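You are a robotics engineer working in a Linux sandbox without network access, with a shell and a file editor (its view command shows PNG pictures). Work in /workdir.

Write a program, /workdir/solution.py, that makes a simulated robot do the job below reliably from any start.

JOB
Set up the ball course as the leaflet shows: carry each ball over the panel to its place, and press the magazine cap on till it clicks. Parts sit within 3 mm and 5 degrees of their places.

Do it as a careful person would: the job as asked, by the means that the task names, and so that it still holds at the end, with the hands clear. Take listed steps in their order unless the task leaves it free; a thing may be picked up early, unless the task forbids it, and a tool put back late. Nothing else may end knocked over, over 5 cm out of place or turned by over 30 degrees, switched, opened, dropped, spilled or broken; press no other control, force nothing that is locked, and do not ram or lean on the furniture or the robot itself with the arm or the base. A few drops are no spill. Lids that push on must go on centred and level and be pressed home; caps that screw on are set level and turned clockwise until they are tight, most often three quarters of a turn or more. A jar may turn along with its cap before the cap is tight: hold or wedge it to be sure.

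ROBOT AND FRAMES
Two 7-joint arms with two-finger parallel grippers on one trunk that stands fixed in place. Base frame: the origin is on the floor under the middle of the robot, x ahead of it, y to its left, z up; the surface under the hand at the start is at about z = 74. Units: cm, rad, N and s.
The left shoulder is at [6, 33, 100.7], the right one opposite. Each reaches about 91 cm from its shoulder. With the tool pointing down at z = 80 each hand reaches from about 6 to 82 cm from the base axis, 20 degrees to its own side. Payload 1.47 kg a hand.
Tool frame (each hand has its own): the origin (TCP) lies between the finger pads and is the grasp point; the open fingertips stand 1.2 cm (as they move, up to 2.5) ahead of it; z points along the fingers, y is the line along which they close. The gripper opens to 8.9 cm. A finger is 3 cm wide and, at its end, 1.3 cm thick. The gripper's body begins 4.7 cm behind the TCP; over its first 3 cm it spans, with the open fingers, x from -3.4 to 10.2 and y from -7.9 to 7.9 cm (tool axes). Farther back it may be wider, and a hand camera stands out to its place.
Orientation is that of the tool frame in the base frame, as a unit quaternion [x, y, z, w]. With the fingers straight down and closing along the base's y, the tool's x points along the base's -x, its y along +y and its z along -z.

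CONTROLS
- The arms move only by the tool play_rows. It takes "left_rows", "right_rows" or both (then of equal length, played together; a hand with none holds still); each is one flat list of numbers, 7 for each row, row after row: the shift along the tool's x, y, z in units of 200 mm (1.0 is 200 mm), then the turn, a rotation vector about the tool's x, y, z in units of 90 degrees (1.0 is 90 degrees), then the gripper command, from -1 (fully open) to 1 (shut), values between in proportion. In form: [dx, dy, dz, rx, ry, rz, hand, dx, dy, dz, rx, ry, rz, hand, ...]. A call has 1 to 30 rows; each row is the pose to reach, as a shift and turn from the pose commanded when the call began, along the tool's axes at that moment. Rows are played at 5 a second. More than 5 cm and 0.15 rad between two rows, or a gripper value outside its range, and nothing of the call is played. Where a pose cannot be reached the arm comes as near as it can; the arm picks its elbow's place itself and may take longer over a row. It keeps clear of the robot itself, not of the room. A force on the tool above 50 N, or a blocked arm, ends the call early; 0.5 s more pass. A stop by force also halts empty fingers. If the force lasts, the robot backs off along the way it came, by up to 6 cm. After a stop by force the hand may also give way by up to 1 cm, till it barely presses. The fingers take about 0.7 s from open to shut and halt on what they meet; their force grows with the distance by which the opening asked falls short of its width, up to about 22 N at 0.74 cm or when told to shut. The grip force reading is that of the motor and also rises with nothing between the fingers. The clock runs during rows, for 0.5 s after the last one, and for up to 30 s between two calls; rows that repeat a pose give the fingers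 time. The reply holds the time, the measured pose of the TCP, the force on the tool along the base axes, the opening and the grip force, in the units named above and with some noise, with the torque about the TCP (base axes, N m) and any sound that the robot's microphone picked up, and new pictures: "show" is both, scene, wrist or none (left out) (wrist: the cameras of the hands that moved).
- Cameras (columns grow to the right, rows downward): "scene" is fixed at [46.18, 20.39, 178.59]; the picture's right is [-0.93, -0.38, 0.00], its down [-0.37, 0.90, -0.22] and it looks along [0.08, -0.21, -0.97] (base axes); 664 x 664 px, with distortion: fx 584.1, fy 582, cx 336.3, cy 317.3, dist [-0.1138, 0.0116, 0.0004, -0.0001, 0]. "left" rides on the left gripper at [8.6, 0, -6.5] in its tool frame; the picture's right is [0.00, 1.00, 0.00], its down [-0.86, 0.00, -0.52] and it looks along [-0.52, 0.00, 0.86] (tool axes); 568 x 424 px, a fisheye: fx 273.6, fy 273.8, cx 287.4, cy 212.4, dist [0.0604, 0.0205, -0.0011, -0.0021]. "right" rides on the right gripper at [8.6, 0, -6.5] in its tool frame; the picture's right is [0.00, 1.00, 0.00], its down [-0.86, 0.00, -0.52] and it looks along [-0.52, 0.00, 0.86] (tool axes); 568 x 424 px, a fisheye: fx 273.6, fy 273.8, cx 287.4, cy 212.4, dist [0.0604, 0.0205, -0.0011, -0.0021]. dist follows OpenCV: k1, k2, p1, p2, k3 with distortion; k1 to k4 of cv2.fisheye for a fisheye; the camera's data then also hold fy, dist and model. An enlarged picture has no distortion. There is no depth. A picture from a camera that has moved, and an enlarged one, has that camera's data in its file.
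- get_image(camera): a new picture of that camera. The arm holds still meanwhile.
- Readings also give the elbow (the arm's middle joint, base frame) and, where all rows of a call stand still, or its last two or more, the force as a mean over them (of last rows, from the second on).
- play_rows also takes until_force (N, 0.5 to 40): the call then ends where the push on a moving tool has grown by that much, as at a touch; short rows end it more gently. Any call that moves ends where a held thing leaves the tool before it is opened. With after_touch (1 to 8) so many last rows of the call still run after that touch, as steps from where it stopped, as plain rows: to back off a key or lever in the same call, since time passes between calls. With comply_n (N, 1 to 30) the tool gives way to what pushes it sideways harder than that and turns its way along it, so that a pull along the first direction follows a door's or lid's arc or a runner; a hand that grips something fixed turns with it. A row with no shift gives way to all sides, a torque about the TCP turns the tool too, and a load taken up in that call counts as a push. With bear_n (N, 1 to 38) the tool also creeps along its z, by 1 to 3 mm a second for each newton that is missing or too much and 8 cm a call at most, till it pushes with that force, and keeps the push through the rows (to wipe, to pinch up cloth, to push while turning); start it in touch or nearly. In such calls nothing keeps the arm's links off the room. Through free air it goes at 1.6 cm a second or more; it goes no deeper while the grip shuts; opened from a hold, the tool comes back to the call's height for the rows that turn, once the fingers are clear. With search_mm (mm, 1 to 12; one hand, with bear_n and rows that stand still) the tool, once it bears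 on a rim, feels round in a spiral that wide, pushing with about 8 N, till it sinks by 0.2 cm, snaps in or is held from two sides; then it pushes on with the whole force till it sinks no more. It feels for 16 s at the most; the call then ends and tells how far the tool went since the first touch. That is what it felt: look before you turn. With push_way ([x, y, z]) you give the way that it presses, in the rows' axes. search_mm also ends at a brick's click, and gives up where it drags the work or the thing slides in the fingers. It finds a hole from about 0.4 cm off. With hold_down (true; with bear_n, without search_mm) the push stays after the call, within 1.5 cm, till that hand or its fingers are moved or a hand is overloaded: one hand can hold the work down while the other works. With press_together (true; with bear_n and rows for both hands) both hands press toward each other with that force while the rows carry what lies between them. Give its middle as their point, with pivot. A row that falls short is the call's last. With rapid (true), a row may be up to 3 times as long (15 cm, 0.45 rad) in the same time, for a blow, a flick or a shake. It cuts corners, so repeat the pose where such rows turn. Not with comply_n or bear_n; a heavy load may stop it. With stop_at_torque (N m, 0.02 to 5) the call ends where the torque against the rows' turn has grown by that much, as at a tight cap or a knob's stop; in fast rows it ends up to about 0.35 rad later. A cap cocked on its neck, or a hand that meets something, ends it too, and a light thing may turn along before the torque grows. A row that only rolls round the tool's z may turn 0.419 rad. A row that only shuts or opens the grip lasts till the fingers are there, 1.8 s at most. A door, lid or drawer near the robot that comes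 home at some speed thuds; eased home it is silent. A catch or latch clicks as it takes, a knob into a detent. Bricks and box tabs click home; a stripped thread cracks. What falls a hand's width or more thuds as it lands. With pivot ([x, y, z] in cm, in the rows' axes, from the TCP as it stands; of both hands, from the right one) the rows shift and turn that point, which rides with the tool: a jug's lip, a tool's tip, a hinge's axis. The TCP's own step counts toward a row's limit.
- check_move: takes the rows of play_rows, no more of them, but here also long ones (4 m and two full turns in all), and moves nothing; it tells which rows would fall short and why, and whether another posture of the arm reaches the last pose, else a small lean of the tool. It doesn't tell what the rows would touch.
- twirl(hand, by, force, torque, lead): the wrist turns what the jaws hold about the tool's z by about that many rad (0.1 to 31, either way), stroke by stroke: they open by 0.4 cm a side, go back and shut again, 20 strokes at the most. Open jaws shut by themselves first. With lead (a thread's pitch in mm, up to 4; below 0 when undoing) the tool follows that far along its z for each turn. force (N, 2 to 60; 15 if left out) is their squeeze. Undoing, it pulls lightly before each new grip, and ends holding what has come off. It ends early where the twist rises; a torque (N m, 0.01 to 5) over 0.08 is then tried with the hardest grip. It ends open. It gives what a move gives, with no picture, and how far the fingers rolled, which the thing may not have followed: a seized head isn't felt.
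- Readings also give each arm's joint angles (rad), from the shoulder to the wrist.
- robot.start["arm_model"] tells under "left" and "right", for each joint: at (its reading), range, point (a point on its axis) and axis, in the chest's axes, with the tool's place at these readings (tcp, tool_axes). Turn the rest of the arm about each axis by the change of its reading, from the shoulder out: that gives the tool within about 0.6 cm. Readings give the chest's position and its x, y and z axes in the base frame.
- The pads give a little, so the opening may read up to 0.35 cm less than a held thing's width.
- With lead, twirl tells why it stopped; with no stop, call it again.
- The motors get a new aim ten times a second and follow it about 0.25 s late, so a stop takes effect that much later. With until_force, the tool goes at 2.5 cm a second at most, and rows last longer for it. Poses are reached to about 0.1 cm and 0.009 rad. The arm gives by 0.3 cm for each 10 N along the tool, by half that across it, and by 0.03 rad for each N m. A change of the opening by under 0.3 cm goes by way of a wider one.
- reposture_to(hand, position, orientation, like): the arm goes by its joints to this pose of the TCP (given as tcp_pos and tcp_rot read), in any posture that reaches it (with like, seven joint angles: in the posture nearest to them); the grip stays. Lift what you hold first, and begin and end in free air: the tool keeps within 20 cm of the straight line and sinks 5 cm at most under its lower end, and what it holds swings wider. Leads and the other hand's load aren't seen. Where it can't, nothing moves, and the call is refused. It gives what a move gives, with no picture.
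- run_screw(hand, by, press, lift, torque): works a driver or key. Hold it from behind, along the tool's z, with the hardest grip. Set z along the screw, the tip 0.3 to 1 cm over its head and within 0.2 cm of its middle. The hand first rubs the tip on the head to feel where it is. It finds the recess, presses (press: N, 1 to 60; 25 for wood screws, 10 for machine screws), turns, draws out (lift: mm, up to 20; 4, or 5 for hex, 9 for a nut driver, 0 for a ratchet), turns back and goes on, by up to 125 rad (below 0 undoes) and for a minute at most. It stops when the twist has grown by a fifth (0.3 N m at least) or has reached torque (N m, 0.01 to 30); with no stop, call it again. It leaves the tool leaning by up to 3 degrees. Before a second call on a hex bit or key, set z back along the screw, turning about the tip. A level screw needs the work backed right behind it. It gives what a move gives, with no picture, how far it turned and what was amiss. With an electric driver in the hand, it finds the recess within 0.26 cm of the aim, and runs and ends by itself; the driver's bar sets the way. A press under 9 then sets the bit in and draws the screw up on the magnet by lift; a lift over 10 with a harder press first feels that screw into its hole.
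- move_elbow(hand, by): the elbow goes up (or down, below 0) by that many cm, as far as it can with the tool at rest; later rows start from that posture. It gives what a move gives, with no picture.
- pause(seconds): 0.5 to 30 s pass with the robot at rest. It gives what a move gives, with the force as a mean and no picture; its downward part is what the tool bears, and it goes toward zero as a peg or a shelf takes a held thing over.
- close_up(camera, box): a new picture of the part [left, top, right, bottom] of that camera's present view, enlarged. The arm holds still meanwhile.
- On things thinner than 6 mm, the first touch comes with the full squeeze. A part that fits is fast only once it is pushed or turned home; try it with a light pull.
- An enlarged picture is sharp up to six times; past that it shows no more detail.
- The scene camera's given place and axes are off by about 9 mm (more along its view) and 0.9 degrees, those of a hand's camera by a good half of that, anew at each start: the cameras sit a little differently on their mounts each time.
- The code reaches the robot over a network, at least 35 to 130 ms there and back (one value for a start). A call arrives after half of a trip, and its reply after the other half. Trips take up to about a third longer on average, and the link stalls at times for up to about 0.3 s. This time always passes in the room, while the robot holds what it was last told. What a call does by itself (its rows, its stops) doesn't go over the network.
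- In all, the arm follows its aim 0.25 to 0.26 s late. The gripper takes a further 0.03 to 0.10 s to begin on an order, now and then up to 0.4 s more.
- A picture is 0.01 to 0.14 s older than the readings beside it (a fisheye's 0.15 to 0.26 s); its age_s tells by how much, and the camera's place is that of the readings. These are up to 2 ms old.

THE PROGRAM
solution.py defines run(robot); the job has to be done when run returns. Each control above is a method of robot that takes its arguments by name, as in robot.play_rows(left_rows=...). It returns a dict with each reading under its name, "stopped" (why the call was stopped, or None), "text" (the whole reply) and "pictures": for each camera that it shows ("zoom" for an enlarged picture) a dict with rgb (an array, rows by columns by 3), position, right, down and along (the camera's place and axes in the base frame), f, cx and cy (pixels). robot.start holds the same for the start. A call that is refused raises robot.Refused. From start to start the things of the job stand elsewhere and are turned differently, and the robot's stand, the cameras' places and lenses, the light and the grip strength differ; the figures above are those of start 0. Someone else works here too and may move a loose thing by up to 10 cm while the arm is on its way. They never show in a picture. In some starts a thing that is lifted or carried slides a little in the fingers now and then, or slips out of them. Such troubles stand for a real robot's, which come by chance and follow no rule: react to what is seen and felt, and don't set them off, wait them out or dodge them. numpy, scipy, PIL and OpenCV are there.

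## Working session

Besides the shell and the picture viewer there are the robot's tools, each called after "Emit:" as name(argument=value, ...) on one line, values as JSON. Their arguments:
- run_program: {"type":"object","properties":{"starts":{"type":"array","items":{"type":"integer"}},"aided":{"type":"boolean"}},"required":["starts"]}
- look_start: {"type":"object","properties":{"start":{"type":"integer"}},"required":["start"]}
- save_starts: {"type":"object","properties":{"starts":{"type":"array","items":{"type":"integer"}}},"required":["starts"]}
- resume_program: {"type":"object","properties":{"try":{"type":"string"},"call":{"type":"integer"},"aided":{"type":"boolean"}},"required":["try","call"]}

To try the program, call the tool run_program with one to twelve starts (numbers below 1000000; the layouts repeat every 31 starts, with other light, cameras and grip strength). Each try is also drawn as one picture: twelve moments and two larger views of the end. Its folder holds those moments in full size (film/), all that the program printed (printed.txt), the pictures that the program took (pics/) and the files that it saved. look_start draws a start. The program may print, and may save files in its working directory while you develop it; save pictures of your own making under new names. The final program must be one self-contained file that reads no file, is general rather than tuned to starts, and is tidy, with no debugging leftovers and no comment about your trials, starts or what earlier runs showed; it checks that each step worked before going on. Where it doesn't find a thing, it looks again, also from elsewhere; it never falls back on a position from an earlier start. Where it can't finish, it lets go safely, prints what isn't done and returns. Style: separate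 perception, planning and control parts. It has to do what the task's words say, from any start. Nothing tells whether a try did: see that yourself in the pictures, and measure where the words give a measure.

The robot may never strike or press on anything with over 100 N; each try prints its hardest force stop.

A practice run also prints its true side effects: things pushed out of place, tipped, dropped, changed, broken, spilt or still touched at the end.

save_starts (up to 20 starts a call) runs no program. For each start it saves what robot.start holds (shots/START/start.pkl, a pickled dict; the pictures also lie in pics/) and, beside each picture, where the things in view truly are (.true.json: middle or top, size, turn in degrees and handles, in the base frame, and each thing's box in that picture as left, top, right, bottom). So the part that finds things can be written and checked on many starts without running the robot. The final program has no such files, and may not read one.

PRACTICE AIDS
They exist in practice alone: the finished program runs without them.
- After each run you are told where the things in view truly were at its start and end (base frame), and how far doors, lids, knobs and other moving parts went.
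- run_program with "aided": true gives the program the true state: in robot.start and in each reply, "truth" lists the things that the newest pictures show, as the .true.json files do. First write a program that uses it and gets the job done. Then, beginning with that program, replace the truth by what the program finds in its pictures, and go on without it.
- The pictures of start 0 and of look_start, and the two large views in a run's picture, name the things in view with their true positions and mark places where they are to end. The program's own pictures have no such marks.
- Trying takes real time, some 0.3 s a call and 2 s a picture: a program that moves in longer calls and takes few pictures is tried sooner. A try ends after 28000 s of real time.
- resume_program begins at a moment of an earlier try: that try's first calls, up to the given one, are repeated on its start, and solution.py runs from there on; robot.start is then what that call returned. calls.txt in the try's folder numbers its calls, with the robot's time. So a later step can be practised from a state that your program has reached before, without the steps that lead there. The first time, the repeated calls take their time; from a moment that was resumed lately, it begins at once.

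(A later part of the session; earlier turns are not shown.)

```bash
cd /workdir; cat src/f_plan.py
```

```text
class Seat(NamedTuple):
    """Where the hand is to leave a thing.

    `depth` is how far above that the thing comes clear of its holder, `push` how hard to push it there,
    `by_way_of` lists points that it has to pass over, and `sides` the hands that may bring it.
    """
    thing: Thing
    pose: Pose
    depth: float
    push: float
    by_way_of: tuple = ()
    sides: tuple = tuple(SIDES)


def on_level(thing, pose):
    """A seat on the table or on a rack."""
    return Seat(thing, pose, 0.6, 3.0) if isinstance(thing, Ball) else Seat(thing, pose, 2.0, 6.0)


class Step(NamedTuple):
    """A step of the leaflet: the thing's place on its carrier, and how far it is to fall there from the hand."""
    thing: Thing
    carrier: Thing
    place: Pose
    depth: float
    push: float
    fall: float = 0.0

    def target(self, table):
        return table.poses[self.carrier] @ self.place

    def seat(self, table):
        over_panel = (table.panel(2 * Y),) if isinstance(self.thing, Ball) else ()
        return Seat(self.thing, self.target(table) @ Pose(self.fall * Z), self.depth, self.push, over_panel)

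    def is_done(self, table, cm=0.35, degrees=4.5):
        known = self.thing in table.poses and self.carrier in table.poses
        return known and is_at(self.thing, table.poses[self.thing], self.target(table), cm, degrees)


def is_at(thing, pose, target, cm, degrees):
    lean = 0 if isinstance(thing, Ball) else angle_between(pose.axis, target.axis)
    return np.linalg.norm(pose(thing.middle) - target(thing.middle)) < cm and lean < degrees


def in_tube(ball, layer):
    height = (2 * layer + 1) * Ball.RADIUS
    return Step(ball, TUBE, Pose(height * Z), 0.6, 0.0, Tube.HEIGHT + 1.4 - height)


def on_stand(ball, stand):
    return Step(ball, stand, Pose((stand.height + np.sqrt(Ball.RADIUS ** 2 - Stand.HOLLOW ** 2)) * Z), 0.6, 3.0)


def in_socket(thing, mouth, depth=Panel.SOCKET_DEPTH):
    return Step(thing, PANEL, Pose(mouth - depth * Z), depth, 8.0)


STEPS = (in_socket(PLATE, Panel.GUIDE_MOUTH, Panel.GUIDE_MOUTH[2] - Panel.TOP),
         in_socket(TUBE, Panel.TUBE_MOUTH),
         in_tube(BLACK, 0), in_tube(WHITE, 1), in_tube(RED, 2),
         Step(CAP, TUBE, Pose((Tube.HEIGHT - Cap.SKIRT) * Z), Cap.SKIRT, 20.0),
         in_socket(SHORT_STAND, Panel.NEAR_MOUTH), in_socket(TALL_STAND, Panel.FAR_MOUTH),
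         on_stand(ORANGE, SHORT_STAND), on_stand(GREEN, TALL_STAND))


def open_steps(table):
    return [step for step in STEPS if not step.is_done(table)]


class Stop(NamedTuple):
    """A tool pose at which to take or leave a thing, how wide the fingers open there and how much room they have."""
    cost: float
    tool: Pose
    opening: float
    gap: float


class Transfer(NamedTuple):
    """Which hand is to carry a thing, the thing's width between its fingers, and where it takes and leaves it."""
    cost: float
    side: str
    width: float
    pick: Stop
    place: Stop

    @property
    def roomy(self):
        return self.pick.gap > 0.45


def spins(step):
    return [Pose(R=turn(Z, yaw)) for yaw in range(0, 360, step)]


class Hold(NamedTuple):
    """A tool pose in a thing's frame, the thing's width between the fingers there, and what speaks against it."""
    tool: Pose
    width: float
    drawback: float


def hold(frame, width, bite, tilt=0.0, aside=0.0, drawback=0.0):
    """The hold from above a frame whose origin lies `bite` behind the fingertips and `aside` off the pads' middle."""
    return Hold(frame @ stance(0 * Z, 0, tilt) @ Pose((-aside, 0, bite - tip_reach(width))), width, drawback)


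def by_top_edge(along, tilt=0.0):
    return hold(Pose((along, 0, Plate.HEIGHT - 1.2)), Plate.width, 1.8, tilt, drawback=0.4 * abs(along))


def by_cap_side(tilt):
    """The fingertips stay above the cap's lower edge however the hand is tilted."""
    height = 0.35 + 0.85 * np.sin(np.radians(abs(tilt)))
    return hold(Pose(height * Z), CAP.width, 0, tilt, -0.7 * np.clip(tilt / 15, -1, 1))


def holds_of(thing):
    """The ways to hold a thing, and the turns that leave the thing as it is."""
    tilts = (0, 7, 14, 21, 30, 40, 50, 60, 70, 80, 90, -10, -25, -45, -60, -75, -90)
    if isinstance(thing, Ball):
        return ([hold(Pose(), thing.width, 0.9)],
                [spin @ Pose(R=turn(Y, -tilt) @ turn(X, roll)) for spin in spins(10)
                 for tilt in (0, 6, 12, 18, 25, 32, 40, -10) for roll in (0, -11, 11)])
    if thing is PLATE:
        pinches = [by_top_edge(along, tilt) for along in (0, 2.5, -2.5) for tilt in (0, 10, 20, -10, -20)]
        spans = [hold(Pose((along, 0, thing.HEIGHT / 2), turn(X, roll)), thing.HEIGHT, bite, drawback=3 - 20 * bite)
                 for along in (3.2, -3.2, 4.6, -4.6, 1.8, -1.8) for roll in (90, -90) for bite in (0.15, 0.0)]
        return pinches + spans, spins(180)
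    if thing is CAP:
        by_top = [by_cap_side(tilt) for tilt in (0, 6, 12, 18, 24, 30, 36, -8, -16)]
        by_rim = [way._replace(tool=Cap.UPSIDE_DOWN @ way.tool) for way in by_top]
        on_edge = [hold(Pose(thing.handle), thing.width, 1.0, tilt) for tilt in (60, 70, 80, 90, -45, -60, -75)]
        return by_top + by_rim + on_edge, spins(10)
    if thing is TUBE:
        return [hold(Pose((thing.HEIGHT - 1.8) * Z), thing.width, 1.6, tilt) for tilt in tilts], spins(10)
    by_cup = [hold(Pose(thing.handle), thing.width, 1.3, tilt) for tilt in tilts]
    by_rim = [hold(Pose(thing.handle, turn(X, roll)), thing.CUP_HEIGHT, -0.95, drawback=3.0) for roll in (90, -90)]
    return by_cup + by_rim, spins(10)


def forearm(side, tool):
    """Roughly the room that the forearm takes."""
    wrist = wrist_of(side, tool.p, tool.axis)
    return cylinder(5.5, (-4, 25)).placed(Pose(wrist, aligning(Z, SHOULDERS[side] - wrist)))


def raised(tool, body, level):
    """The tool pose, lifted till no part of the body is below the level."""
    return tool.shifted(max(0.0, level - lowest(tool, body)) * Z)


class Room:
    """What the hand has to keep clear of. At CRUISE it clears whatever may stand loose on the table."""
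    CRUISE = TABLE + 15.0
    FAR = 2.0

    def __init__(self, table, without=None, more=()):
        self.clouds = [pose(thing.skin) for thing, pose in table.poses.items() if thing is not without] + list(more)
        self.lows, self.highs = np.array([(cloud.min(0), cloud.max(0)) for cloud in self.clouds]).swapaxes(0, 1)

    def gaps(self, side, tool, body):
        """How far the body (a list of solids in the tool frame) and the forearm keep from each thing and the table."""
        return self.gaps_of([part.placed(tool) for part in body] + [forearm(side, tool)])

    def gaps_of(self, all_solids):
        """Like gaps, for a list of solids in the base frame."""
        gaps = np.full(len(self.clouds) + 1, self.FAR)
        for solids in all_solids:
            low, high = solids.bounds()
            gaps[-1] = min(gaps[-1], 2 * (low[2] - TABLE))
            low, high = low - self.FAR, high + self.FAR
            for i in np.flatnonzero(((self.highs > low) & (self.lows < high)).all(1)):
                near = self.clouds[i][((self.clouds[i] > low) & (self.clouds[i] < high)).all(1)]
                gaps[i] = solids.distance(near).min(initial=gaps[i])
        return gaps

    def flight(self, side, tools, body, level=CRUISE):
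        """A clear route over the given tool poses, on which the body stays at this level or higher."""
        best = (-np.inf, None)
        for height in np.arange(level, self.CRUISE + 19, 1.5):
            route = [leaned(side, raised(tool, body, height)) for tool in tools]
            samples = sweep([stance_of(side, tool) for tool in route], 3.0, 15.0)
            gap = min(self.gaps(side, tool, body).min() for tool in samples)
            if gap > best[0] + 0.1:
                best = gap, route
            if gap >= self.FAR:
                break
        return best[1]


def posture_costs(side, tools, rise):
    """How awkward each pose is for the arm, which must be able to rise from it; infinite where it cannot be taken."""
    position, axes = np.array([tool.p for tool in tools]), np.array([tool.R for tool in tools])
    spare = np.minimum(*(reach_left(side, position + lift * Z, axes[:, :, 2]) for lift in (0, rise)))
    outward, heading = position - SHOULDERS[side], np.cross(Z, axes[:, :, 1])
    twist = abs(wrap(np.degrees(np.arctan2(heading[:, 1], heading[:, 0]) - np.arctan2(outward[:, 1], outward[:, 0]))))
    tilt = np.degrees(np.arccos(np.clip(-axes[:, 2, 2], -1, 1)))
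    roll = np.degrees(np.arcsin(np.clip(abs(axes[:, 2, 1]), 0, 1)))
    crossing = ramp(-SIDES[side] * position[:, 1], 12, 40)
    costs = (1 - ramp(spare, 0.5, 5)) ** 2 + 1.5 * (twist / MOST_TWIST) ** 3 + tilt / 40 + roll / 15 + crossing
    return np.where((spare > 0.5) & (twist < MOST_TWIST) & (tilt < 92) & (roll < 25), costs, np.inf)


def best_stop(room, side, tools, rise, openings, bound=MOST_COST, drawbacks=0.0):
    """The best of some tool poses, if it costs less than the bound. `openings` lists (cost, opening) to choose from."""
    best, costs = None, posture_costs(side, tools, rise) + drawbacks
    bodies = [[HAND_BODY, fingers(opening)] for _, opening in openings]
    for rank, i in enumerate(np.argsort(costs)):
        if costs[i] >= bound or best and rank > 50 * best.cost:
            break
        for (extra, opening), body in zip(openings, bodies):
            if costs[i] + extra < bound:
                gaps = room.gaps(side, tools[i], body)
                total = costs[i] + extra + 3 * ((1 - gaps / room.FAR) ** 2).sum()
                if gaps.min() > 0.15 and total < bound:
                    best, bound = Stop(total, tools[i], opening, gaps.min()), total - 0.1
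    return best


def plan_transfer(table, seat, refused=(), any_roomy=False):
    """Chooses the arm and the tool poses that take a thing to its seat, or returns None.

    `refused` lists sides and tool poses that have turned out not to work. With `any_roomy` the search ends
    at the first plan that leaves the fingers room.
    """
    thing, start = seat.thing, table.poses[seat.thing]
    room, (holds, turns), best = Room(table, thing), holds_of(thing), None
    lifting_gap = room.gaps_of([thing.solids.placed(start.shifted(3.5 * Z))]).min()
    if isinstance(thing, Ball):
        start = Pose(start.p)

    def stop(side, pose, way, rise, openings, bound, drawback=0.0):
        tools = [pose @ spin @ way for spin in turns]
        failed = [any(side == hand and tool.near(tried, 1.0, 20) for hand, tried in refused) for tool in tools]
        return best_stop(room, side, tools, rise, openings, bound, drawback + np.where(failed, np.inf, 0.0))

    for (way, width, drawback), side in itertools.product(holds, seat.sides):
        bound = best.cost if best else MOST_COST
        narrow, usual, wide = np.minimum(width + np.array([1.2, 1.5, 2.4]), OPEN)
        pick = stop(side, start, way, 4.0, [(0, wide), (0.8, narrow)], bound, drawback)
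        place = pick and stop(side, seat.pose, way, seat.depth + 2, [(0, usual)], bound - pick.cost)
        if place:
            best = Transfer(pick.cost + place.cost, side, width, pick._replace(gap=min(pick.gap, lifting_gap)), place)
            if any_roomy and best.roomy:
                break
    return best


def takes_two_hands(thing, pose):
    """Tells whether the thing lies so that the hand that picks it up cannot seat it."""
    return thing is PLATE and is_lying(thing, pose) or thing is CAP and pose.axis[2] < -0.7


def plan_meeting(table, thing, refused):
    """The seat in mid-air to which a hand best lifts the fallen plate or the upturned cap, to hand it over."""
    seats = []
    for side, sign in SIDES.items():
        middle = Pose((46, 0, 100), turn(X, 90 * sign)) if thing is PLATE else Pose((46, 0, 109), DOWNWARD)
        seats.append(Seat(thing, middle @ Pose(-thing.middle), 0.0, 0.0, sides=(side,)))
    return min(seats, key=lambda seat: plan.cost if (plan := plan_transfer(table, seat, refused)) else np.inf)


def held_out(thing, side, tool, grip):
    """The pose in which a hand holds a thing out to the other one, top first and so that the fingers can cross."""
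    sign = SIDES[side]
    if thing is PLATE:
        return stance(tool.p, 0, 0, -45 * sign)
    return squared_up(thing, stance(tool.p, -90 * sign, 90, -45 * sign), grip, Pose(tool.p, turn(X, 90 * sign)))


def plan_takeover(table, seat, side, held, holder):
    """Where a hand takes a thing by its top, across the fingers at `holder`, and the stop that then seats it."""
    thing, turns = seat.thing, holds_of(seat.thing)[1]

    def merit(tool):
        return np.linalg.norm(tool.p - holder.p) + tool.R[0, 0] - 20 * abs(tool.R[:, 1] @ holder.R[:, 1])

    for tilt in (0, 10, -10, 20, -20, 30):
        ways = [by_top_edge(along, tilt) for along in (2.5, -2.5)] if thing is PLATE else [by_cap_side(tilt)]
        tool = max((held @ spin @ way.tool for spin in turns for way in ways), key=merit)
        seating = [seat.pose @ spin @ held.inverse() @ tool for spin in turns]
        if stop := best_stop(Room(table), side, seating, seat.depth + 2, [(0, thing.width + 1.5)]):
            return tool, stop
    return None, None


def will_have_room(table, step, refused):
    """Tells whether the hand will get at the step's thing easily once the steps before it are done."""
    for earlier in itertools.takewhile(lambda other_step: other_step is not step, STEPS):
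        if not earlier.is_done(table):
            table = table.with_thing(earlier.thing, earlier.target(table))
    plan = plan_transfer(table, step.seat(table), refused, any_roomy=True)
    return plan is not None and plan.roomy


def free_spots(table, thing, radius):
    """A few places on the bare table, beside or in front of the panel, that lie that far from everything else."""
    spots = table.panel(grid(np.arange(radius - 23, 7, 2), np.arange(-44, 39, 2), [0]))
    room = np.minimum(table.solids(without=[thing]).distance(spots + Z), 10) - 0.01 * abs(spots[:, 1])
    chosen = []
    for spot in spots[np.argsort(-room)][:np.count_nonzero(room > radius)]:
        if len(chosen) < 3 and all(np.linalg.norm(spot - taken) > 15 for taken in chosen):
            chosen.append(spot)
    return chosen


def stopovers(table, thing, refused):
    """Seats on the bare table that a hand can take the thing to: upright or, if it lies, lying another way round."""
    lying = is_lying(thing, table.poses[thing])
    poses = [thing.rests[0][0].shifted(spot) for spot in free_spots(table, thing, 5)]
    poses += [rest.shifted(spot) for spot in free_spots(table, thing, 8) for rest in thing.rests[-1][::6] if lying]
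    for seat in (on_level(thing, pose) for pose in poses):
        plan = plan_transfer(table, seat, refused, any_roomy=True)
        if plan and (plan.roomy or lying):
            yield seat


def plan_clearing(table, refused):
    """A seat on the bare table for a thing that would be hard to get at in its turn or is in another's way, or None."""
    steps = [step for step in STEPS if step.thing in table.poses and not step.is_done(table, 2.0, 20)
             and not takes_two_hands(step.thing, table.poses[step.thing])]
    for number, step in enumerate(steps):
        if will_have_room(table, step, refused):
            continue
        for mover in steps[number:]:
            if mover.thing is not PLATE and table.poses[mover.thing].near(table.poses[step.thing], 14, 360):
                for seat in stopovers(table, mover.thing, refused):
                    after = table.with_thing(mover.thing, seat.pose)
                    if all(will_have_room(after, helped, refused) for helped in (step, mover)):
                        return seat
    return None


def plan_watch(table, side, seat, holder):
    """Yields, best first, where the free hand may stand to see a thing from the side while the other hand seats it."""
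    arm = join([join([HAND_BODY, fingers(seat.thing.width)]).placed(holder), forearm(other(side), holder)])
    room = Room(table, more=[arm._replace(half=arm.half + 4.0).skin(3.0)])
    screens = join([table.solids(without=[TUBE]), arm])
    points = seat.pose(seat.thing.skin[::7]) + 0.5 * seat.depth * Z
    tools, drawbacks = [], []
    for bearing, slant in itertools.product(range(0, 360, 15), (52, 62)):
        sight, facing = turn(Z, bearing) @ turn(Y, -slant) @ -Z, stance((0, 0, 0), bearing, slant + 9)
        tool = facing.shifted(points.mean(0) - 30 * sight - facing(CAMERA_MOUNT.p))
        tool = raised(tool, [HAND_BODY, fingers(OPEN)], Room.CRUISE)
        hidden = screens.hides(points, tool(CAMERA_MOUNT.p)).mean()
        cramped = 1 - ramp(np.linalg.norm(wrist_of(side, tool.p, tool.axis) - SHOULDERS[side]), 20, 32)
        tools.append(tool)
        drawbacks.append(4 * hidden + 3 * (1 - abs(sight @ holder.R[:, 1])) + 3 * cramped)
    while stop := best_stop(room, side, tools, 0.0, [(0, OPEN)], drawbacks=np.array(drawbacks)):
        yield stop.tool
        drawbacks = np.where([tool.near(stop.tool, 10, 20) for tool in tools], np.inf, drawbacks)


def plan_press(table):
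    """The arm, and the tool pose that sets its shut fingertips on the middle of the cap."""
    top, room = table.poses[CAP](Cap.HEIGHT * Z), Room(table, CAP)
    tools = [stance(top, yaw, tilt) @ Pose((1.55 if tilt else 0, 0, -tip_reach(0)))
             for yaw in range(0, 360, 15) for tilt in (0, 8, 16, 24, 32)]
    stops = {side: best_stop(room, side, tools, 3.0, [(0, 0.0)]) for side in SIDES}
    side = min(SIDES, key=lambda side: stops[side].cost if stops[side] else np.inf)
    return side, stops[side]


def clamped(thing, grip):
    """The pose in the tool frame that the closing fingers give a thing: centred and square between the pads."""
    if not isinstance(thing, Ball):
        normal = grip.R[:, 1] if thing is PLATE and abs(grip.R[1, 1]) > 0.7 else grip.axis
        grip = Pose(R=aligning(normal, normal * (Y if abs(normal[1]) > 0.7 else X + Z))) @ grip
    return grip.shifted(-grip(thing.handle) * Y)


def following(thing, tool, before, after):
    """The tool pose, turned no more than need be, that stands to the thing at `after` as `tool` did at `before`."""
    return squared_up(thing, tool, tool.inverse() @ before, after)


def squared_up(thing, tool, grip, goal):
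    """The tool pose nearest to the given one that puts the held thing at the goal."""
    held = tool @ grip
    if isinstance(thing, Ball):
        correction = np.eye(3)
    elif thing is PLATE:
        correction = max((goal.R @ spin.R @ held.R.T for spin in spins(180)), key=np.trace)
    else:
        correction = aligning(held.axis, goal.axis)
    return Pose(goal.p - correction @ tool.R @ grip.p, correction @ tool.R)


def plan_place(table, seat, side, grip, planned):
    """The stop that seats a thing as it now sits in the fingers, or None. The planned one is kept if it still does."""
    room, kept = Room(table, seat.thing), squared_up(seat.thing, planned.tool, grip, seat.pose)
    in_reach = reach_left(side, kept.p + seat.depth * Z, kept.axis) > -0.3
    if in_reach and room.gaps(side, kept, [HAND_BODY, fingers(planned.opening)]).min() > 0:
        return planned._replace(tool=kept)
    way = Pose(-grip.p @ DOWNWARD, DOWNWARD) if isinstance(seat.thing, Ball) else grip.inverse()
    tools = [seat.pose @ spin @ way for spin in holds_of(seat.thing)[1]]
    return best_stop(room, side, tools, seat.depth + 1, [(0, planned.opening)])


def lead_in(seat, goal):
    """The tool poses that lead a thing from just over its holder into it; the tool seats it at `goal`.

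    The plate goes in with one corner first, and leans that on its guide while the other corner follows.
    """
    if seat.thing is not PLATE:
        return [goal.shifted((seat.depth + z) * Z) for z in (0.4, -0.5)]
    corner, lean = -6 * X, turn(Y, -4)
    path = [Pose(corner + (x, 0, seat.depth + z), lean) @ Pose(-corner)
            for x, z in ((0.17, 0.4), (0.17, -0.5), (-0.16, -0.5), (-0.12, -1.3))]
    return [seat.pose @ pose @ seat.pose.inverse() @ goal for pose in (*path, Pose((seat.depth - 1.3) * Z))]
```

```bash
cd /workdir; cat src/g_control.py; cat src/h_job.py | head -300
```

```text
# ======================================================================================
# Control
# ======================================================================================

class Setback(Exception):
    """Something did not go as planned; the step may be tried again."""


class Rig:
    """The robot's arms and cameras, with their latest readings. A pace is the cm and degrees of one row."""
    PACES = {"quick": (9.0, 18.0), "steady": (2.5, 6.0), "slow": (2.0, 4.0), "feel": (0.45, 1.5), "creep": (0.15, 1.0)}
    MOST_ROWS, MOST_CALLS = 30, 8

    def __init__(self, robot):
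        self.robot, self.readings = robot, dict(robot.start)
        self.cameras = {name: Camera(name) for name in ("scene", *SIDES)}
        self.asked_opening = dict.fromkeys(SIDES, OPEN)
        self.clicks = 0

    def tool(self, side):
        return Pose(self.readings[side + "_tcp_pos"], Rotation.from_quat(self.readings[side + "_tcp_rot"]).as_matrix())

    def opening(self, side):
        return self.readings[side + "_opening"]

    def stance(self, side):
        return stance_of(side, self.tool(side), SIDES[side] * np.degrees(self.readings[side + "_joint angles"][6]))

    def hand(self, side):
        return join([HAND_BODY, fingers(self.opening(side))]).placed(self.tool(side))

    def view(self, camera, picture):
        if camera not in SIDES:
            return View(picture, self.cameras[camera])
        return View(picture, self.cameras[camera], self.tool(camera), self.opening(camera), self.hand(other(camera)))

    def start_views(self):
        return [self.view(name, picture) for name, picture in self.robot.start["pictures"].items()]

    def look(self, camera):
        return self.view(camera, self.robot.get_image(camera=camera)["pictures"][camera])

    def close_up(self, side, points, margin=1.0):
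        """An enlarged view of the points from a hand's camera."""
        eye = self.tool(side) @ CAMERA_MOUNT
        place = dict(zip(("position", "right", "down", "along"), (eye.p, *eye.R.T)))
        wide = View({**self.robot.start["pictures"][side], **place}, Camera(side))
        pixels = wide.project(points)
        half = np.clip(np.ptp(pixels, axis=0).max() / 2 + margin * wide.scale_at(points.mean(0)), 48, 170)
        middle = np.clip((pixels.min(0) + pixels.max(0)) / 2, half, wide.size - half)
        frame = [int(edge) for edge in (*(middle - half), *(middle + half))]
        return self.view(side, self.robot.close_up(camera=side, box=frame)["pictures"]["zoom"])

    def rows(self, steps):
        """The rows for poses that are given for each hand in its present tool frame."""
        length, rows = max(map(len, steps.values())), {}
        for side, poses in steps.items():
            grip = float(np.clip(1 - 2 * self.asked_opening[side] / OPEN, -1, 1))
            poses = poses + poses[-1:] * (length - len(poses))
            rows[side + "_rows"] = [float(v) for p in poses for v in (*p.p / 20, *rotvec(p.R) / (np.pi / 2), grip)]
        return rows

    def can_follow(self, side, poses):
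        """Tells whether the arm, as it stands now, would get through these poses."""
        steps = [self.tool(side).inverse() @ pose for pose in self.path(side, poses, 40.0, 90.0)]
        with suppress(self.robot.Refused):
            return "short" not in self.robot.check_move(**self.rows({side: steps}))["text"]
        return True

    def wrist_flipped(self, side):
        return self.readings[side + "_joint angles"][5] < 0

    def stretch(self, side):
        """Stretches the arm out high, where wound-up joints can turn back to the middle of their ranges."""
        pose = stance(SHOULDERS[side] + (66, 0, 34), 0, 77)
        orientation = Rotation.from_matrix(pose.R).as_quat().tolist()
        with suppress(self.robot.Refused):
            self.readings.update(self.robot.reposture_to(hand=side, position=pose.p.tolist(), orientation=orientation,
                                                         like=[0, 0, 0, 1.7, 0, 0.1, 0]))

    def play(self, steps, **options):
        """Plays one call's rows, and counts the clicks that are heard."""
        try:
            reply = self.robot.play_rows(**self.rows(steps), **options)
        except self.robot.Refused as refusal:
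            raise Setback(f"a move was refused ({refusal})") from refusal
        self.readings.update(reply)
        self.clicks += any(word in str(reply.get("heard")) for word in ("click", "snap"))
        return reply

    def path(self, side, poses, step, swing):
        return sweep([self.stance(side)] + [stance_of(side, pose) for pose in poses], step, swing)

    def move(self, routes, pace="steady", rest=2, **options):
        """Takes each given hand through its list of poses and lets it come to rest. Returns the last reply."""
        paths = {side: self.path(side, poses, *self.PACES[pace]) for side, poses in routes.items()}
        paths = {side: poses + poses[-1:] * rest for side, poses in paths.items()}
        if pace == "quick":
            options["rapid"] = True
        for _ in range(self.MOST_CALLS):
            steps = {side: [self.tool(side).inverse() @ pose for pose in poses] for side, poses in paths.items()}
            overturned = [i for poses in steps.values() for i, p in enumerate(poses) if not p.near(Pose(), np.inf, 160)]
            count = max(1, min([self.MOST_ROWS, *overturned]))
            reply = self.play({side: poses[:count] for side, poses in steps.items()}, **options)
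            paths = {side: self.path(side, [poses[count]], *self.PACES[pace]) + poses[count + 1:]
                     for side, poses in paths.items() if poses[count:]}
            if reply["stopped"] or not paths:
                break
        return reply

    def shift(self, shifts, pace, rest=2, **options):
        """Moves each given hand straight by a vector of the base frame, without turning it. Returns the last reply."""
        count = max(1, int(np.ceil(max(map(np.linalg.norm, shifts.values())) / self.PACES[pace][0])))
        shares = np.r_[np.arange(count + 1) / count, np.ones(rest)]
        if pace == "quick":
            options["rapid"] = True
        for done in range(0, len(shares) - 1, self.MOST_ROWS):
            ahead = shares[done + 1:][:self.MOST_ROWS] - shares[done]
            reply = self.play({side: [Pose(share * shift @ self.tool(side).R) for share in ahead]
                               for side, shift in shifts.items()}, **options)
            if reply["stopped"]:
                break
        return reply

    def set_fingers(self, side, opening):
        self.asked_opening[side] = opening
        self.play({side: [Pose()] * 2})


class Lookout:
    """Takes the cameras where they are needed and keeps the map of the table up to date.

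    A station of the left hand is the offset from the panel that it looks at, its yaw, its tilt and its distance.
    """
    WIDE = (((-8, 24, 0), 0, 33, 46), ((4, 34, 0), 25, 50, 48))
    CLOSE = (((0, 2, 3), 40, 35, 33), ((0, 2, 3), -95, 35, 33))

    def __init__(self, rig):
        self.rig, self.table, self.watcher = rig, None, None
        self.swerves = itertools.cycle((0, -1, 1))

    def travel(self, goals):
        """Takes empty hands to the given poses, over everything that is known."""
        rig, routes = self.rig, {}
        if self.watcher in goals:
            self.watcher = None
        for side, goal in goals.items():
            if not rig.tool(side).near(goal, 1, 3):
                body = [HAND_BODY, fingers(max(rig.opening(side), rig.asked_opening[side]))]
                routes[side] = Room(self.table).flight(side, [rig.tool(side), goal], body) if self.table else [goal]
        if routes:
            rig.move(routes, "quick")

    def park(self, *sides):
        """Takes empty hands out of the way, and frees an arm that is wound up or gets stuck."""
        self.travel({side: parking(side) for side in sides})
        for side in sides:
            if self.rig.wrist_flipped(side) or not self.is_parked(side):
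                self.unwind(side, parking(side))
            if not self.is_parked(side):
                raise Setback(f"the {side} arm is stuck")

    def is_parked(self, side):
        return self.rig.tool(side).near(parking(side), 6, 25)

    def unwind(self, side, goal):
        """Takes an empty hand to the goal by a detour that unwinds the arm's joints."""
        self.travel({side: parking(side)})
        if not self.is_parked(side):
            self.rig.shift({side: 10 * Z}, "steady")
        self.rig.stretch(side)
        self.travel({side: goal})

    def tour(self, middle, enlarge=False):
        """Goes round the table with both hands, a little differently each time, and returns the views."""
        rig, views, swerve = self.rig, [], next(self.swerves)

        def station(side, offset, yaw, tilt, distance):
            target = middle + np.multiply(offset, (1, SIDES[side], 1)) + 4 * swerve * X
            return drawn_in(side, viewpoint(target, (yaw + 12 * swerve) * SIDES[side], tilt, distance))

        rig.asked_opening = dict.fromkeys(SIDES, OPEN)
        for stop in self.WIDE:
            self.travel({side: station(side, *stop) for side in SIDES})
            views += [rig.look(side) for side in SIDES]
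        for side, stop in itertools.product(reversed(SIDES), self.CLOSE):
            self.travel({side: station(side, *stop), other(side): parking(other(side))})
            views.append(rig.look(side))
            if enlarge:
                views.append(rig.close_up(side, middle + grid((-8, 8), (-17, 17), [Panel.TOP])))
        self.park(*SIDES)
        return views + [rig.look("scene")]

    def find_panel(self):
        """Finds the panel, calibrates the cameras on it, and returns the plain views that were taken for that."""
        rig = self.rig
        guess, share = rough_panel(rig.start_views())
        rig.shift({side: max(110 - rig.tool(side).p[2], 0) * Z for side in SIDES}, "quick", rest=0)
        for _ in range(3):
            if share < 0.3:
                self.travel({side: stance((40, 22 * sign, 115), 0, 35) for side, sign in SIDES.items()})
                guess, share = rough_panel([rig.look(camera) for camera in rig.cameras])
            if guess is not None:
                views = self.tour(guess.p, enlarge=True)
                panel, agreeing = calibrate(views, guess)
                if all(sum(view.camera.name == side for view in agreeing) >= 3 for side in SIDES):
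                    self.table = Table(panel)
                    return [view for view in views if view.plain and (view.camera.name in SIDES or view in agreeing)]
            share = 0.0
        raise Setback("the panel was not found")

    def search(self, views, things):
        """Looks for the things all over the table, first where they were last seen and where they belong."""
        table = self.table
        search = Search(table, views, table.panel.p[:2] + (8, -8), (42, 62))
        for thing in things:
            hints = [table.poses.pop(thing)] if thing in table.poses else []
            hints += [step.target(table) for step in STEPS
                      if step.thing is thing and step.carrier in table.poses and not step.fall]
            if thing is PARTS_RACK and PLATE in table.poses:
                hints += [table.poses[PLATE] @ spin @ PartsRack.SLOT.inverse() for spin in spins(180)]
            pose = search.find(thing, hints)
            if pose is not None:
                table.poses[thing] = pose

    def survey(self):
        self.search(self.find_panel(), (LEAFLET, BINDER, BALL_RACK, PLATE, PARTS_RACK, *PARTS[1:]))

    def take_stock(self):
        """Looks round the table, makes sure of what has been placed and finds everything else anew."""
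        table = self.table
        self.park(*SIDES)
        for step in open_steps(table)[:1]:
            if step.fall:
                self.peek(step, "left")
        views, settled = self.tour(table.panel.p), set()
        for step in reversed(STEPS):
            if step.is_done(table):
                vouched_for = step.fall or step.thing in settled
                if vouched_for or table.examine(step.thing, [table.poses[step.thing]], views, 0).edges > 0.3:
                    settled |= {step.thing, step.carrier}
        if open_steps(table) or not settled >= set(PARTS):
            self.search(views, [thing for thing in (BALL_RACK, PARTS_RACK, *PARTS) if thing not in settled])

    def check_around(self, side, thing):
        """Looks from above whether the thing and its loose neighbours have been moved. Returns those that have."""
        table, view, moved = self.table, self.rig.look(side), []
        middle, loose = table.poses[thing].p, [step.thing for step in open_steps(table)]
        for near in [thing] + [t for t in loose if t is not thing and t in table.poses]:
            before = table.poses[near]
            if near is thing or np.linalg.norm(before.p - middle) < 26 and table.shows(near, view):
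                sighting = table.examine(near, [before], [view], 0.44)
                if near is thing and sighting.plausible:
                    table.poses[near] = sighting.pose
                elif near is thing or sighting.edges < 0.3:
                    pose = Search(table, [view], before.p[:2], (20, 20)).find(near)
                    if pose is not None:
                        table.poses[near] = pose
                        moved += [] if pose.near(before, 0.5, 360) else [near]
        return moved

    def pinpoint(self, side, thing):
        """Measures a loose thing from close by, in an enlarged view or a plain one. Returns whether it is there."""
        table, before = self.table, self.table.poses[thing]
        for enlarged in (True, False):
            view = self.rig.close_up(side, before(thing.skin)) if enlarged else self.rig.look(side)
            sighting = table.examine(thing, [before], [view], 0.66, STANDING)
            if sighting.plausible:
                table.poses[thing] = sighting.pose
                if thing is CAP and is_reversed(sighting.pose, view):
                    table.poses[CAP] = sighting.pose @ Cap.UPSIDE_DOWN
                    raise Setback("the cap lies the other way round")
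                return True
        return False

    def watch(self, side, seat, holder):
        """Brings the free hand's camera to the side of the seat, if its arm can get there and back."""
        for tool in itertools.islice(plan_watch(self.table, side, seat, holder), 5):
            if self.rig.can_follow(side, [tool, parking(side)]):
                self.rig.asked_opening[side] = OPEN
                self.travel({side: tool})
                self.watcher = side
                return

    def close_ups(self, side, thing, pose):
        return [self.rig.close_up(camera, pose(thing.skin), 1.5) for camera in (side, self.watcher) if camera]

    def measure_grip(self, side, thing, grip):
        """The held thing's pose in the tool frame."""
        tool = self.rig.tool(side)
        sighting = self.table.examine_held(thing, clamped(thing, grip), self.close_ups(side, thing, tool @ grip))
        if sighting.edges < 0.25:
            raise Setback(f"the {thing} does not show between the fingers")
        return clamped(thing, tool.inverse() @ sighting.pose)

    def confirm(self, side, thing, left_at):
        """Notes the pose of a thing that has just been let go, if it shows there."""
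        sighting = self.table.examine(thing, [left_at], self.close_ups(side, thing, left_at), 0.3, FREE)
        if sighting.plausible:
            self.table.poses[thing] = sighting.pose

    def peek(self, step, side):
        """Looks down the tube, and notes the step's ball there if it lies on top."""
        mouth, target = self.table.poses[TUBE](Tube.HEIGHT * Z), step.target(self.table)
        self.travel({side: viewpoint(mouth, azimuth(mouth - SHOULDERS[side]), 31, 20)})
        if self.table.colour_of(self.rig.look(side), target(0.8 * spokes(12))) == step.thing.colour:
            self.table.poses[step.thing] = target


class Handler:
    """Picks things up, carries them and puts them in their seats.

    While the hand on `side` holds a `thing`, `grip` is that thing's pose in the tool frame, `width` its width
    between the fingers and `origin` the seat and the stop where it can be put back.
    """

    def __init__(self, rig, lookout):
        self.rig, self.lookout, self.table = rig, lookout, lookout.table
        self.refused = []
        self.side = self.thing = self.grip = self.width = self.origin = None

    @property
    def holding(self):
        return self.thing is not None and abs(self.rig.opening(self.side) - self.width + 0.1) < 0.4

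    @property
    def held_pose(self):
        return self.rig.tool(self.side) @ self.grip

    def height_over(self, seat):
        return (self.held_pose.p - seat.pose.p)[2]

    def check_hold(self):
        if self.thing is not None and not self.holding:
            raise Setback(f"the {self.thing} slipped out of the fingers")

    def go(self, route, pace, stop=None, **options):
        """Moves the working hand. Returns whether a touch ended the move; raises where anything else went wrong."""
        for poses in (route, route[-1:]):
            stopped = self.rig.move({self.side: poses}, pace, **options)["stopped"]
            self.check_hold()
            if stopped and "until_force" not in options:
                break
            if stopped or self.rig.tool(self.side).near(route[-1], 1.0, 4):
                return bool(stopped)
        self.refused.append((self.side, stop.tool if stop else route[-1]))
        raise Setback(stopped or "the arm fell short of a pose")

    def shift(self, vector, pace, **options):
        self.rig.shift({self.side: vector}, pace, **options)
        self.check_hold()

    def line_up(self, tool, point, within):
        """Takes out what a move to the tool pose has left sideways at a point of the tool frame."""
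        for _ in range(3):
            error = tool(point) - self.rig.tool(self.side)(point)
            if np.hypot(*error[:2]) > within:
                self.shift(error, "slow", rest=1)

    def beyond_reach(self, plan, seat):
        """The first stop of the plan that the arm would not get to from where it is, or None."""
        side, pick = plan.side, plan.pick.tool
        if not self.rig.can_follow(side, [pick]):
            return plan.pick
        route = [pick, leaned(side, pick.shifted(10 * Z)), *self.waypoints(seat, plan.place), plan.place.tool]
        return None if self.rig.can_follow(side, route) else plan.place

    def set_out(self, seat):
        """Plans the transfer and takes the hand to high above the thing. Returns the plan."""
        for _ in range(5):
            plan = plan_transfer(self.table, seat, self.refused)
            if plan is None:
                break
            side = self.side = plan.side
            self.lookout.park(other(side))
            self.rig.asked_opening[side] = plan.pick.opening
            self.lookout.travel({side: plan.pick.tool})
            if self.beyond_reach(plan, seat):
                self.lookout.unwind(side, plan.pick.tool)
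            if not (stop := self.beyond_reach(plan, seat)):
                return plan
            self.refused.append((side, stop.tool))
        raise Setback(f"no hand can take the {seat.thing} to its place")

    def approach(self, seat):
        """Brings the open fingers right over the thing, following it if it is moved meanwhile. Returns the plan."""
        table, thing = self.table, seat.thing
        misses = 0
        for _ in range(6):
            plan, planned_at = self.set_out(seat), table.poses[thing]
            if self.lookout.check_around(self.side, thing):
                continue
            pick = plan.pick
            tool = following(thing, pick.tool, planned_at, table.poses[thing])
            top = thing.solids.placed(table.poses[thing]).bounds()[1][2]
            over = leaned(self.side, raised(tool, [fingers(pick.opening)], top + 1.5))
            if self.go([over], "slow", pick, until_force=6):
                self.refused.append((self.side, pick.tool))
                raise Setback(f"the hand met something on its way to the {thing}")
            if self.lookout.pinpoint(self.side, thing):
                tool = following(thing, pick.tool, planned_at, table.poses[thing])
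                return plan._replace(pick=pick._replace(tool=tool))
            misses += 1
            if misses == 2:
                break
        raise Setback(f"the {thing} is no longer where it was")

    def take(self, seat):
        """Picks the thing up. Returns the stop that was planned for leaving it."""
        rig, thing = self.rig, seat.thing
        plan = self.approach(seat)
        touched = self.go([plan.pick.tool.shifted(2 * Z), plan.pick.tool], "feel", plan.pick, rest=1, until_force=5)
        if touched and not rig.tool(self.side).near(plan.pick.tool, 0.25, 4):
            self.refused.append((self.side, plan.pick.tool))
            raise Setback(f"the fingers met something on their way to the {thing}")
        self.line_up(plan.pick.tool, 0 * Z, 0.12)
        rig.set_fingers(self.side, 0)
        start = self.table.poses.pop(thing)
        self.thing, self.grip = thing, clamped(thing, rig.tool(self.side).inverse() @ start)
        self.width, self.origin = plan.width, (on_level(thing, start), plan.pick)
        if not self.holding:
            raise Setback(f"the fingers did not close on the {thing}")
        self.go([rig.tool(self.side).shifted(3 * Z)], "slow", rest=1)
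        taken, self.grip = self.grip, self.lookout.measure_grip(self.side, thing, self.grip)
        aside, _, outward = (self.grip @ taken.inverse())(Z) - Z
        if outward > 1.2 or abs(aside) > 2.0:
            raise Setback(f"the {thing} slid in the fingers")
```

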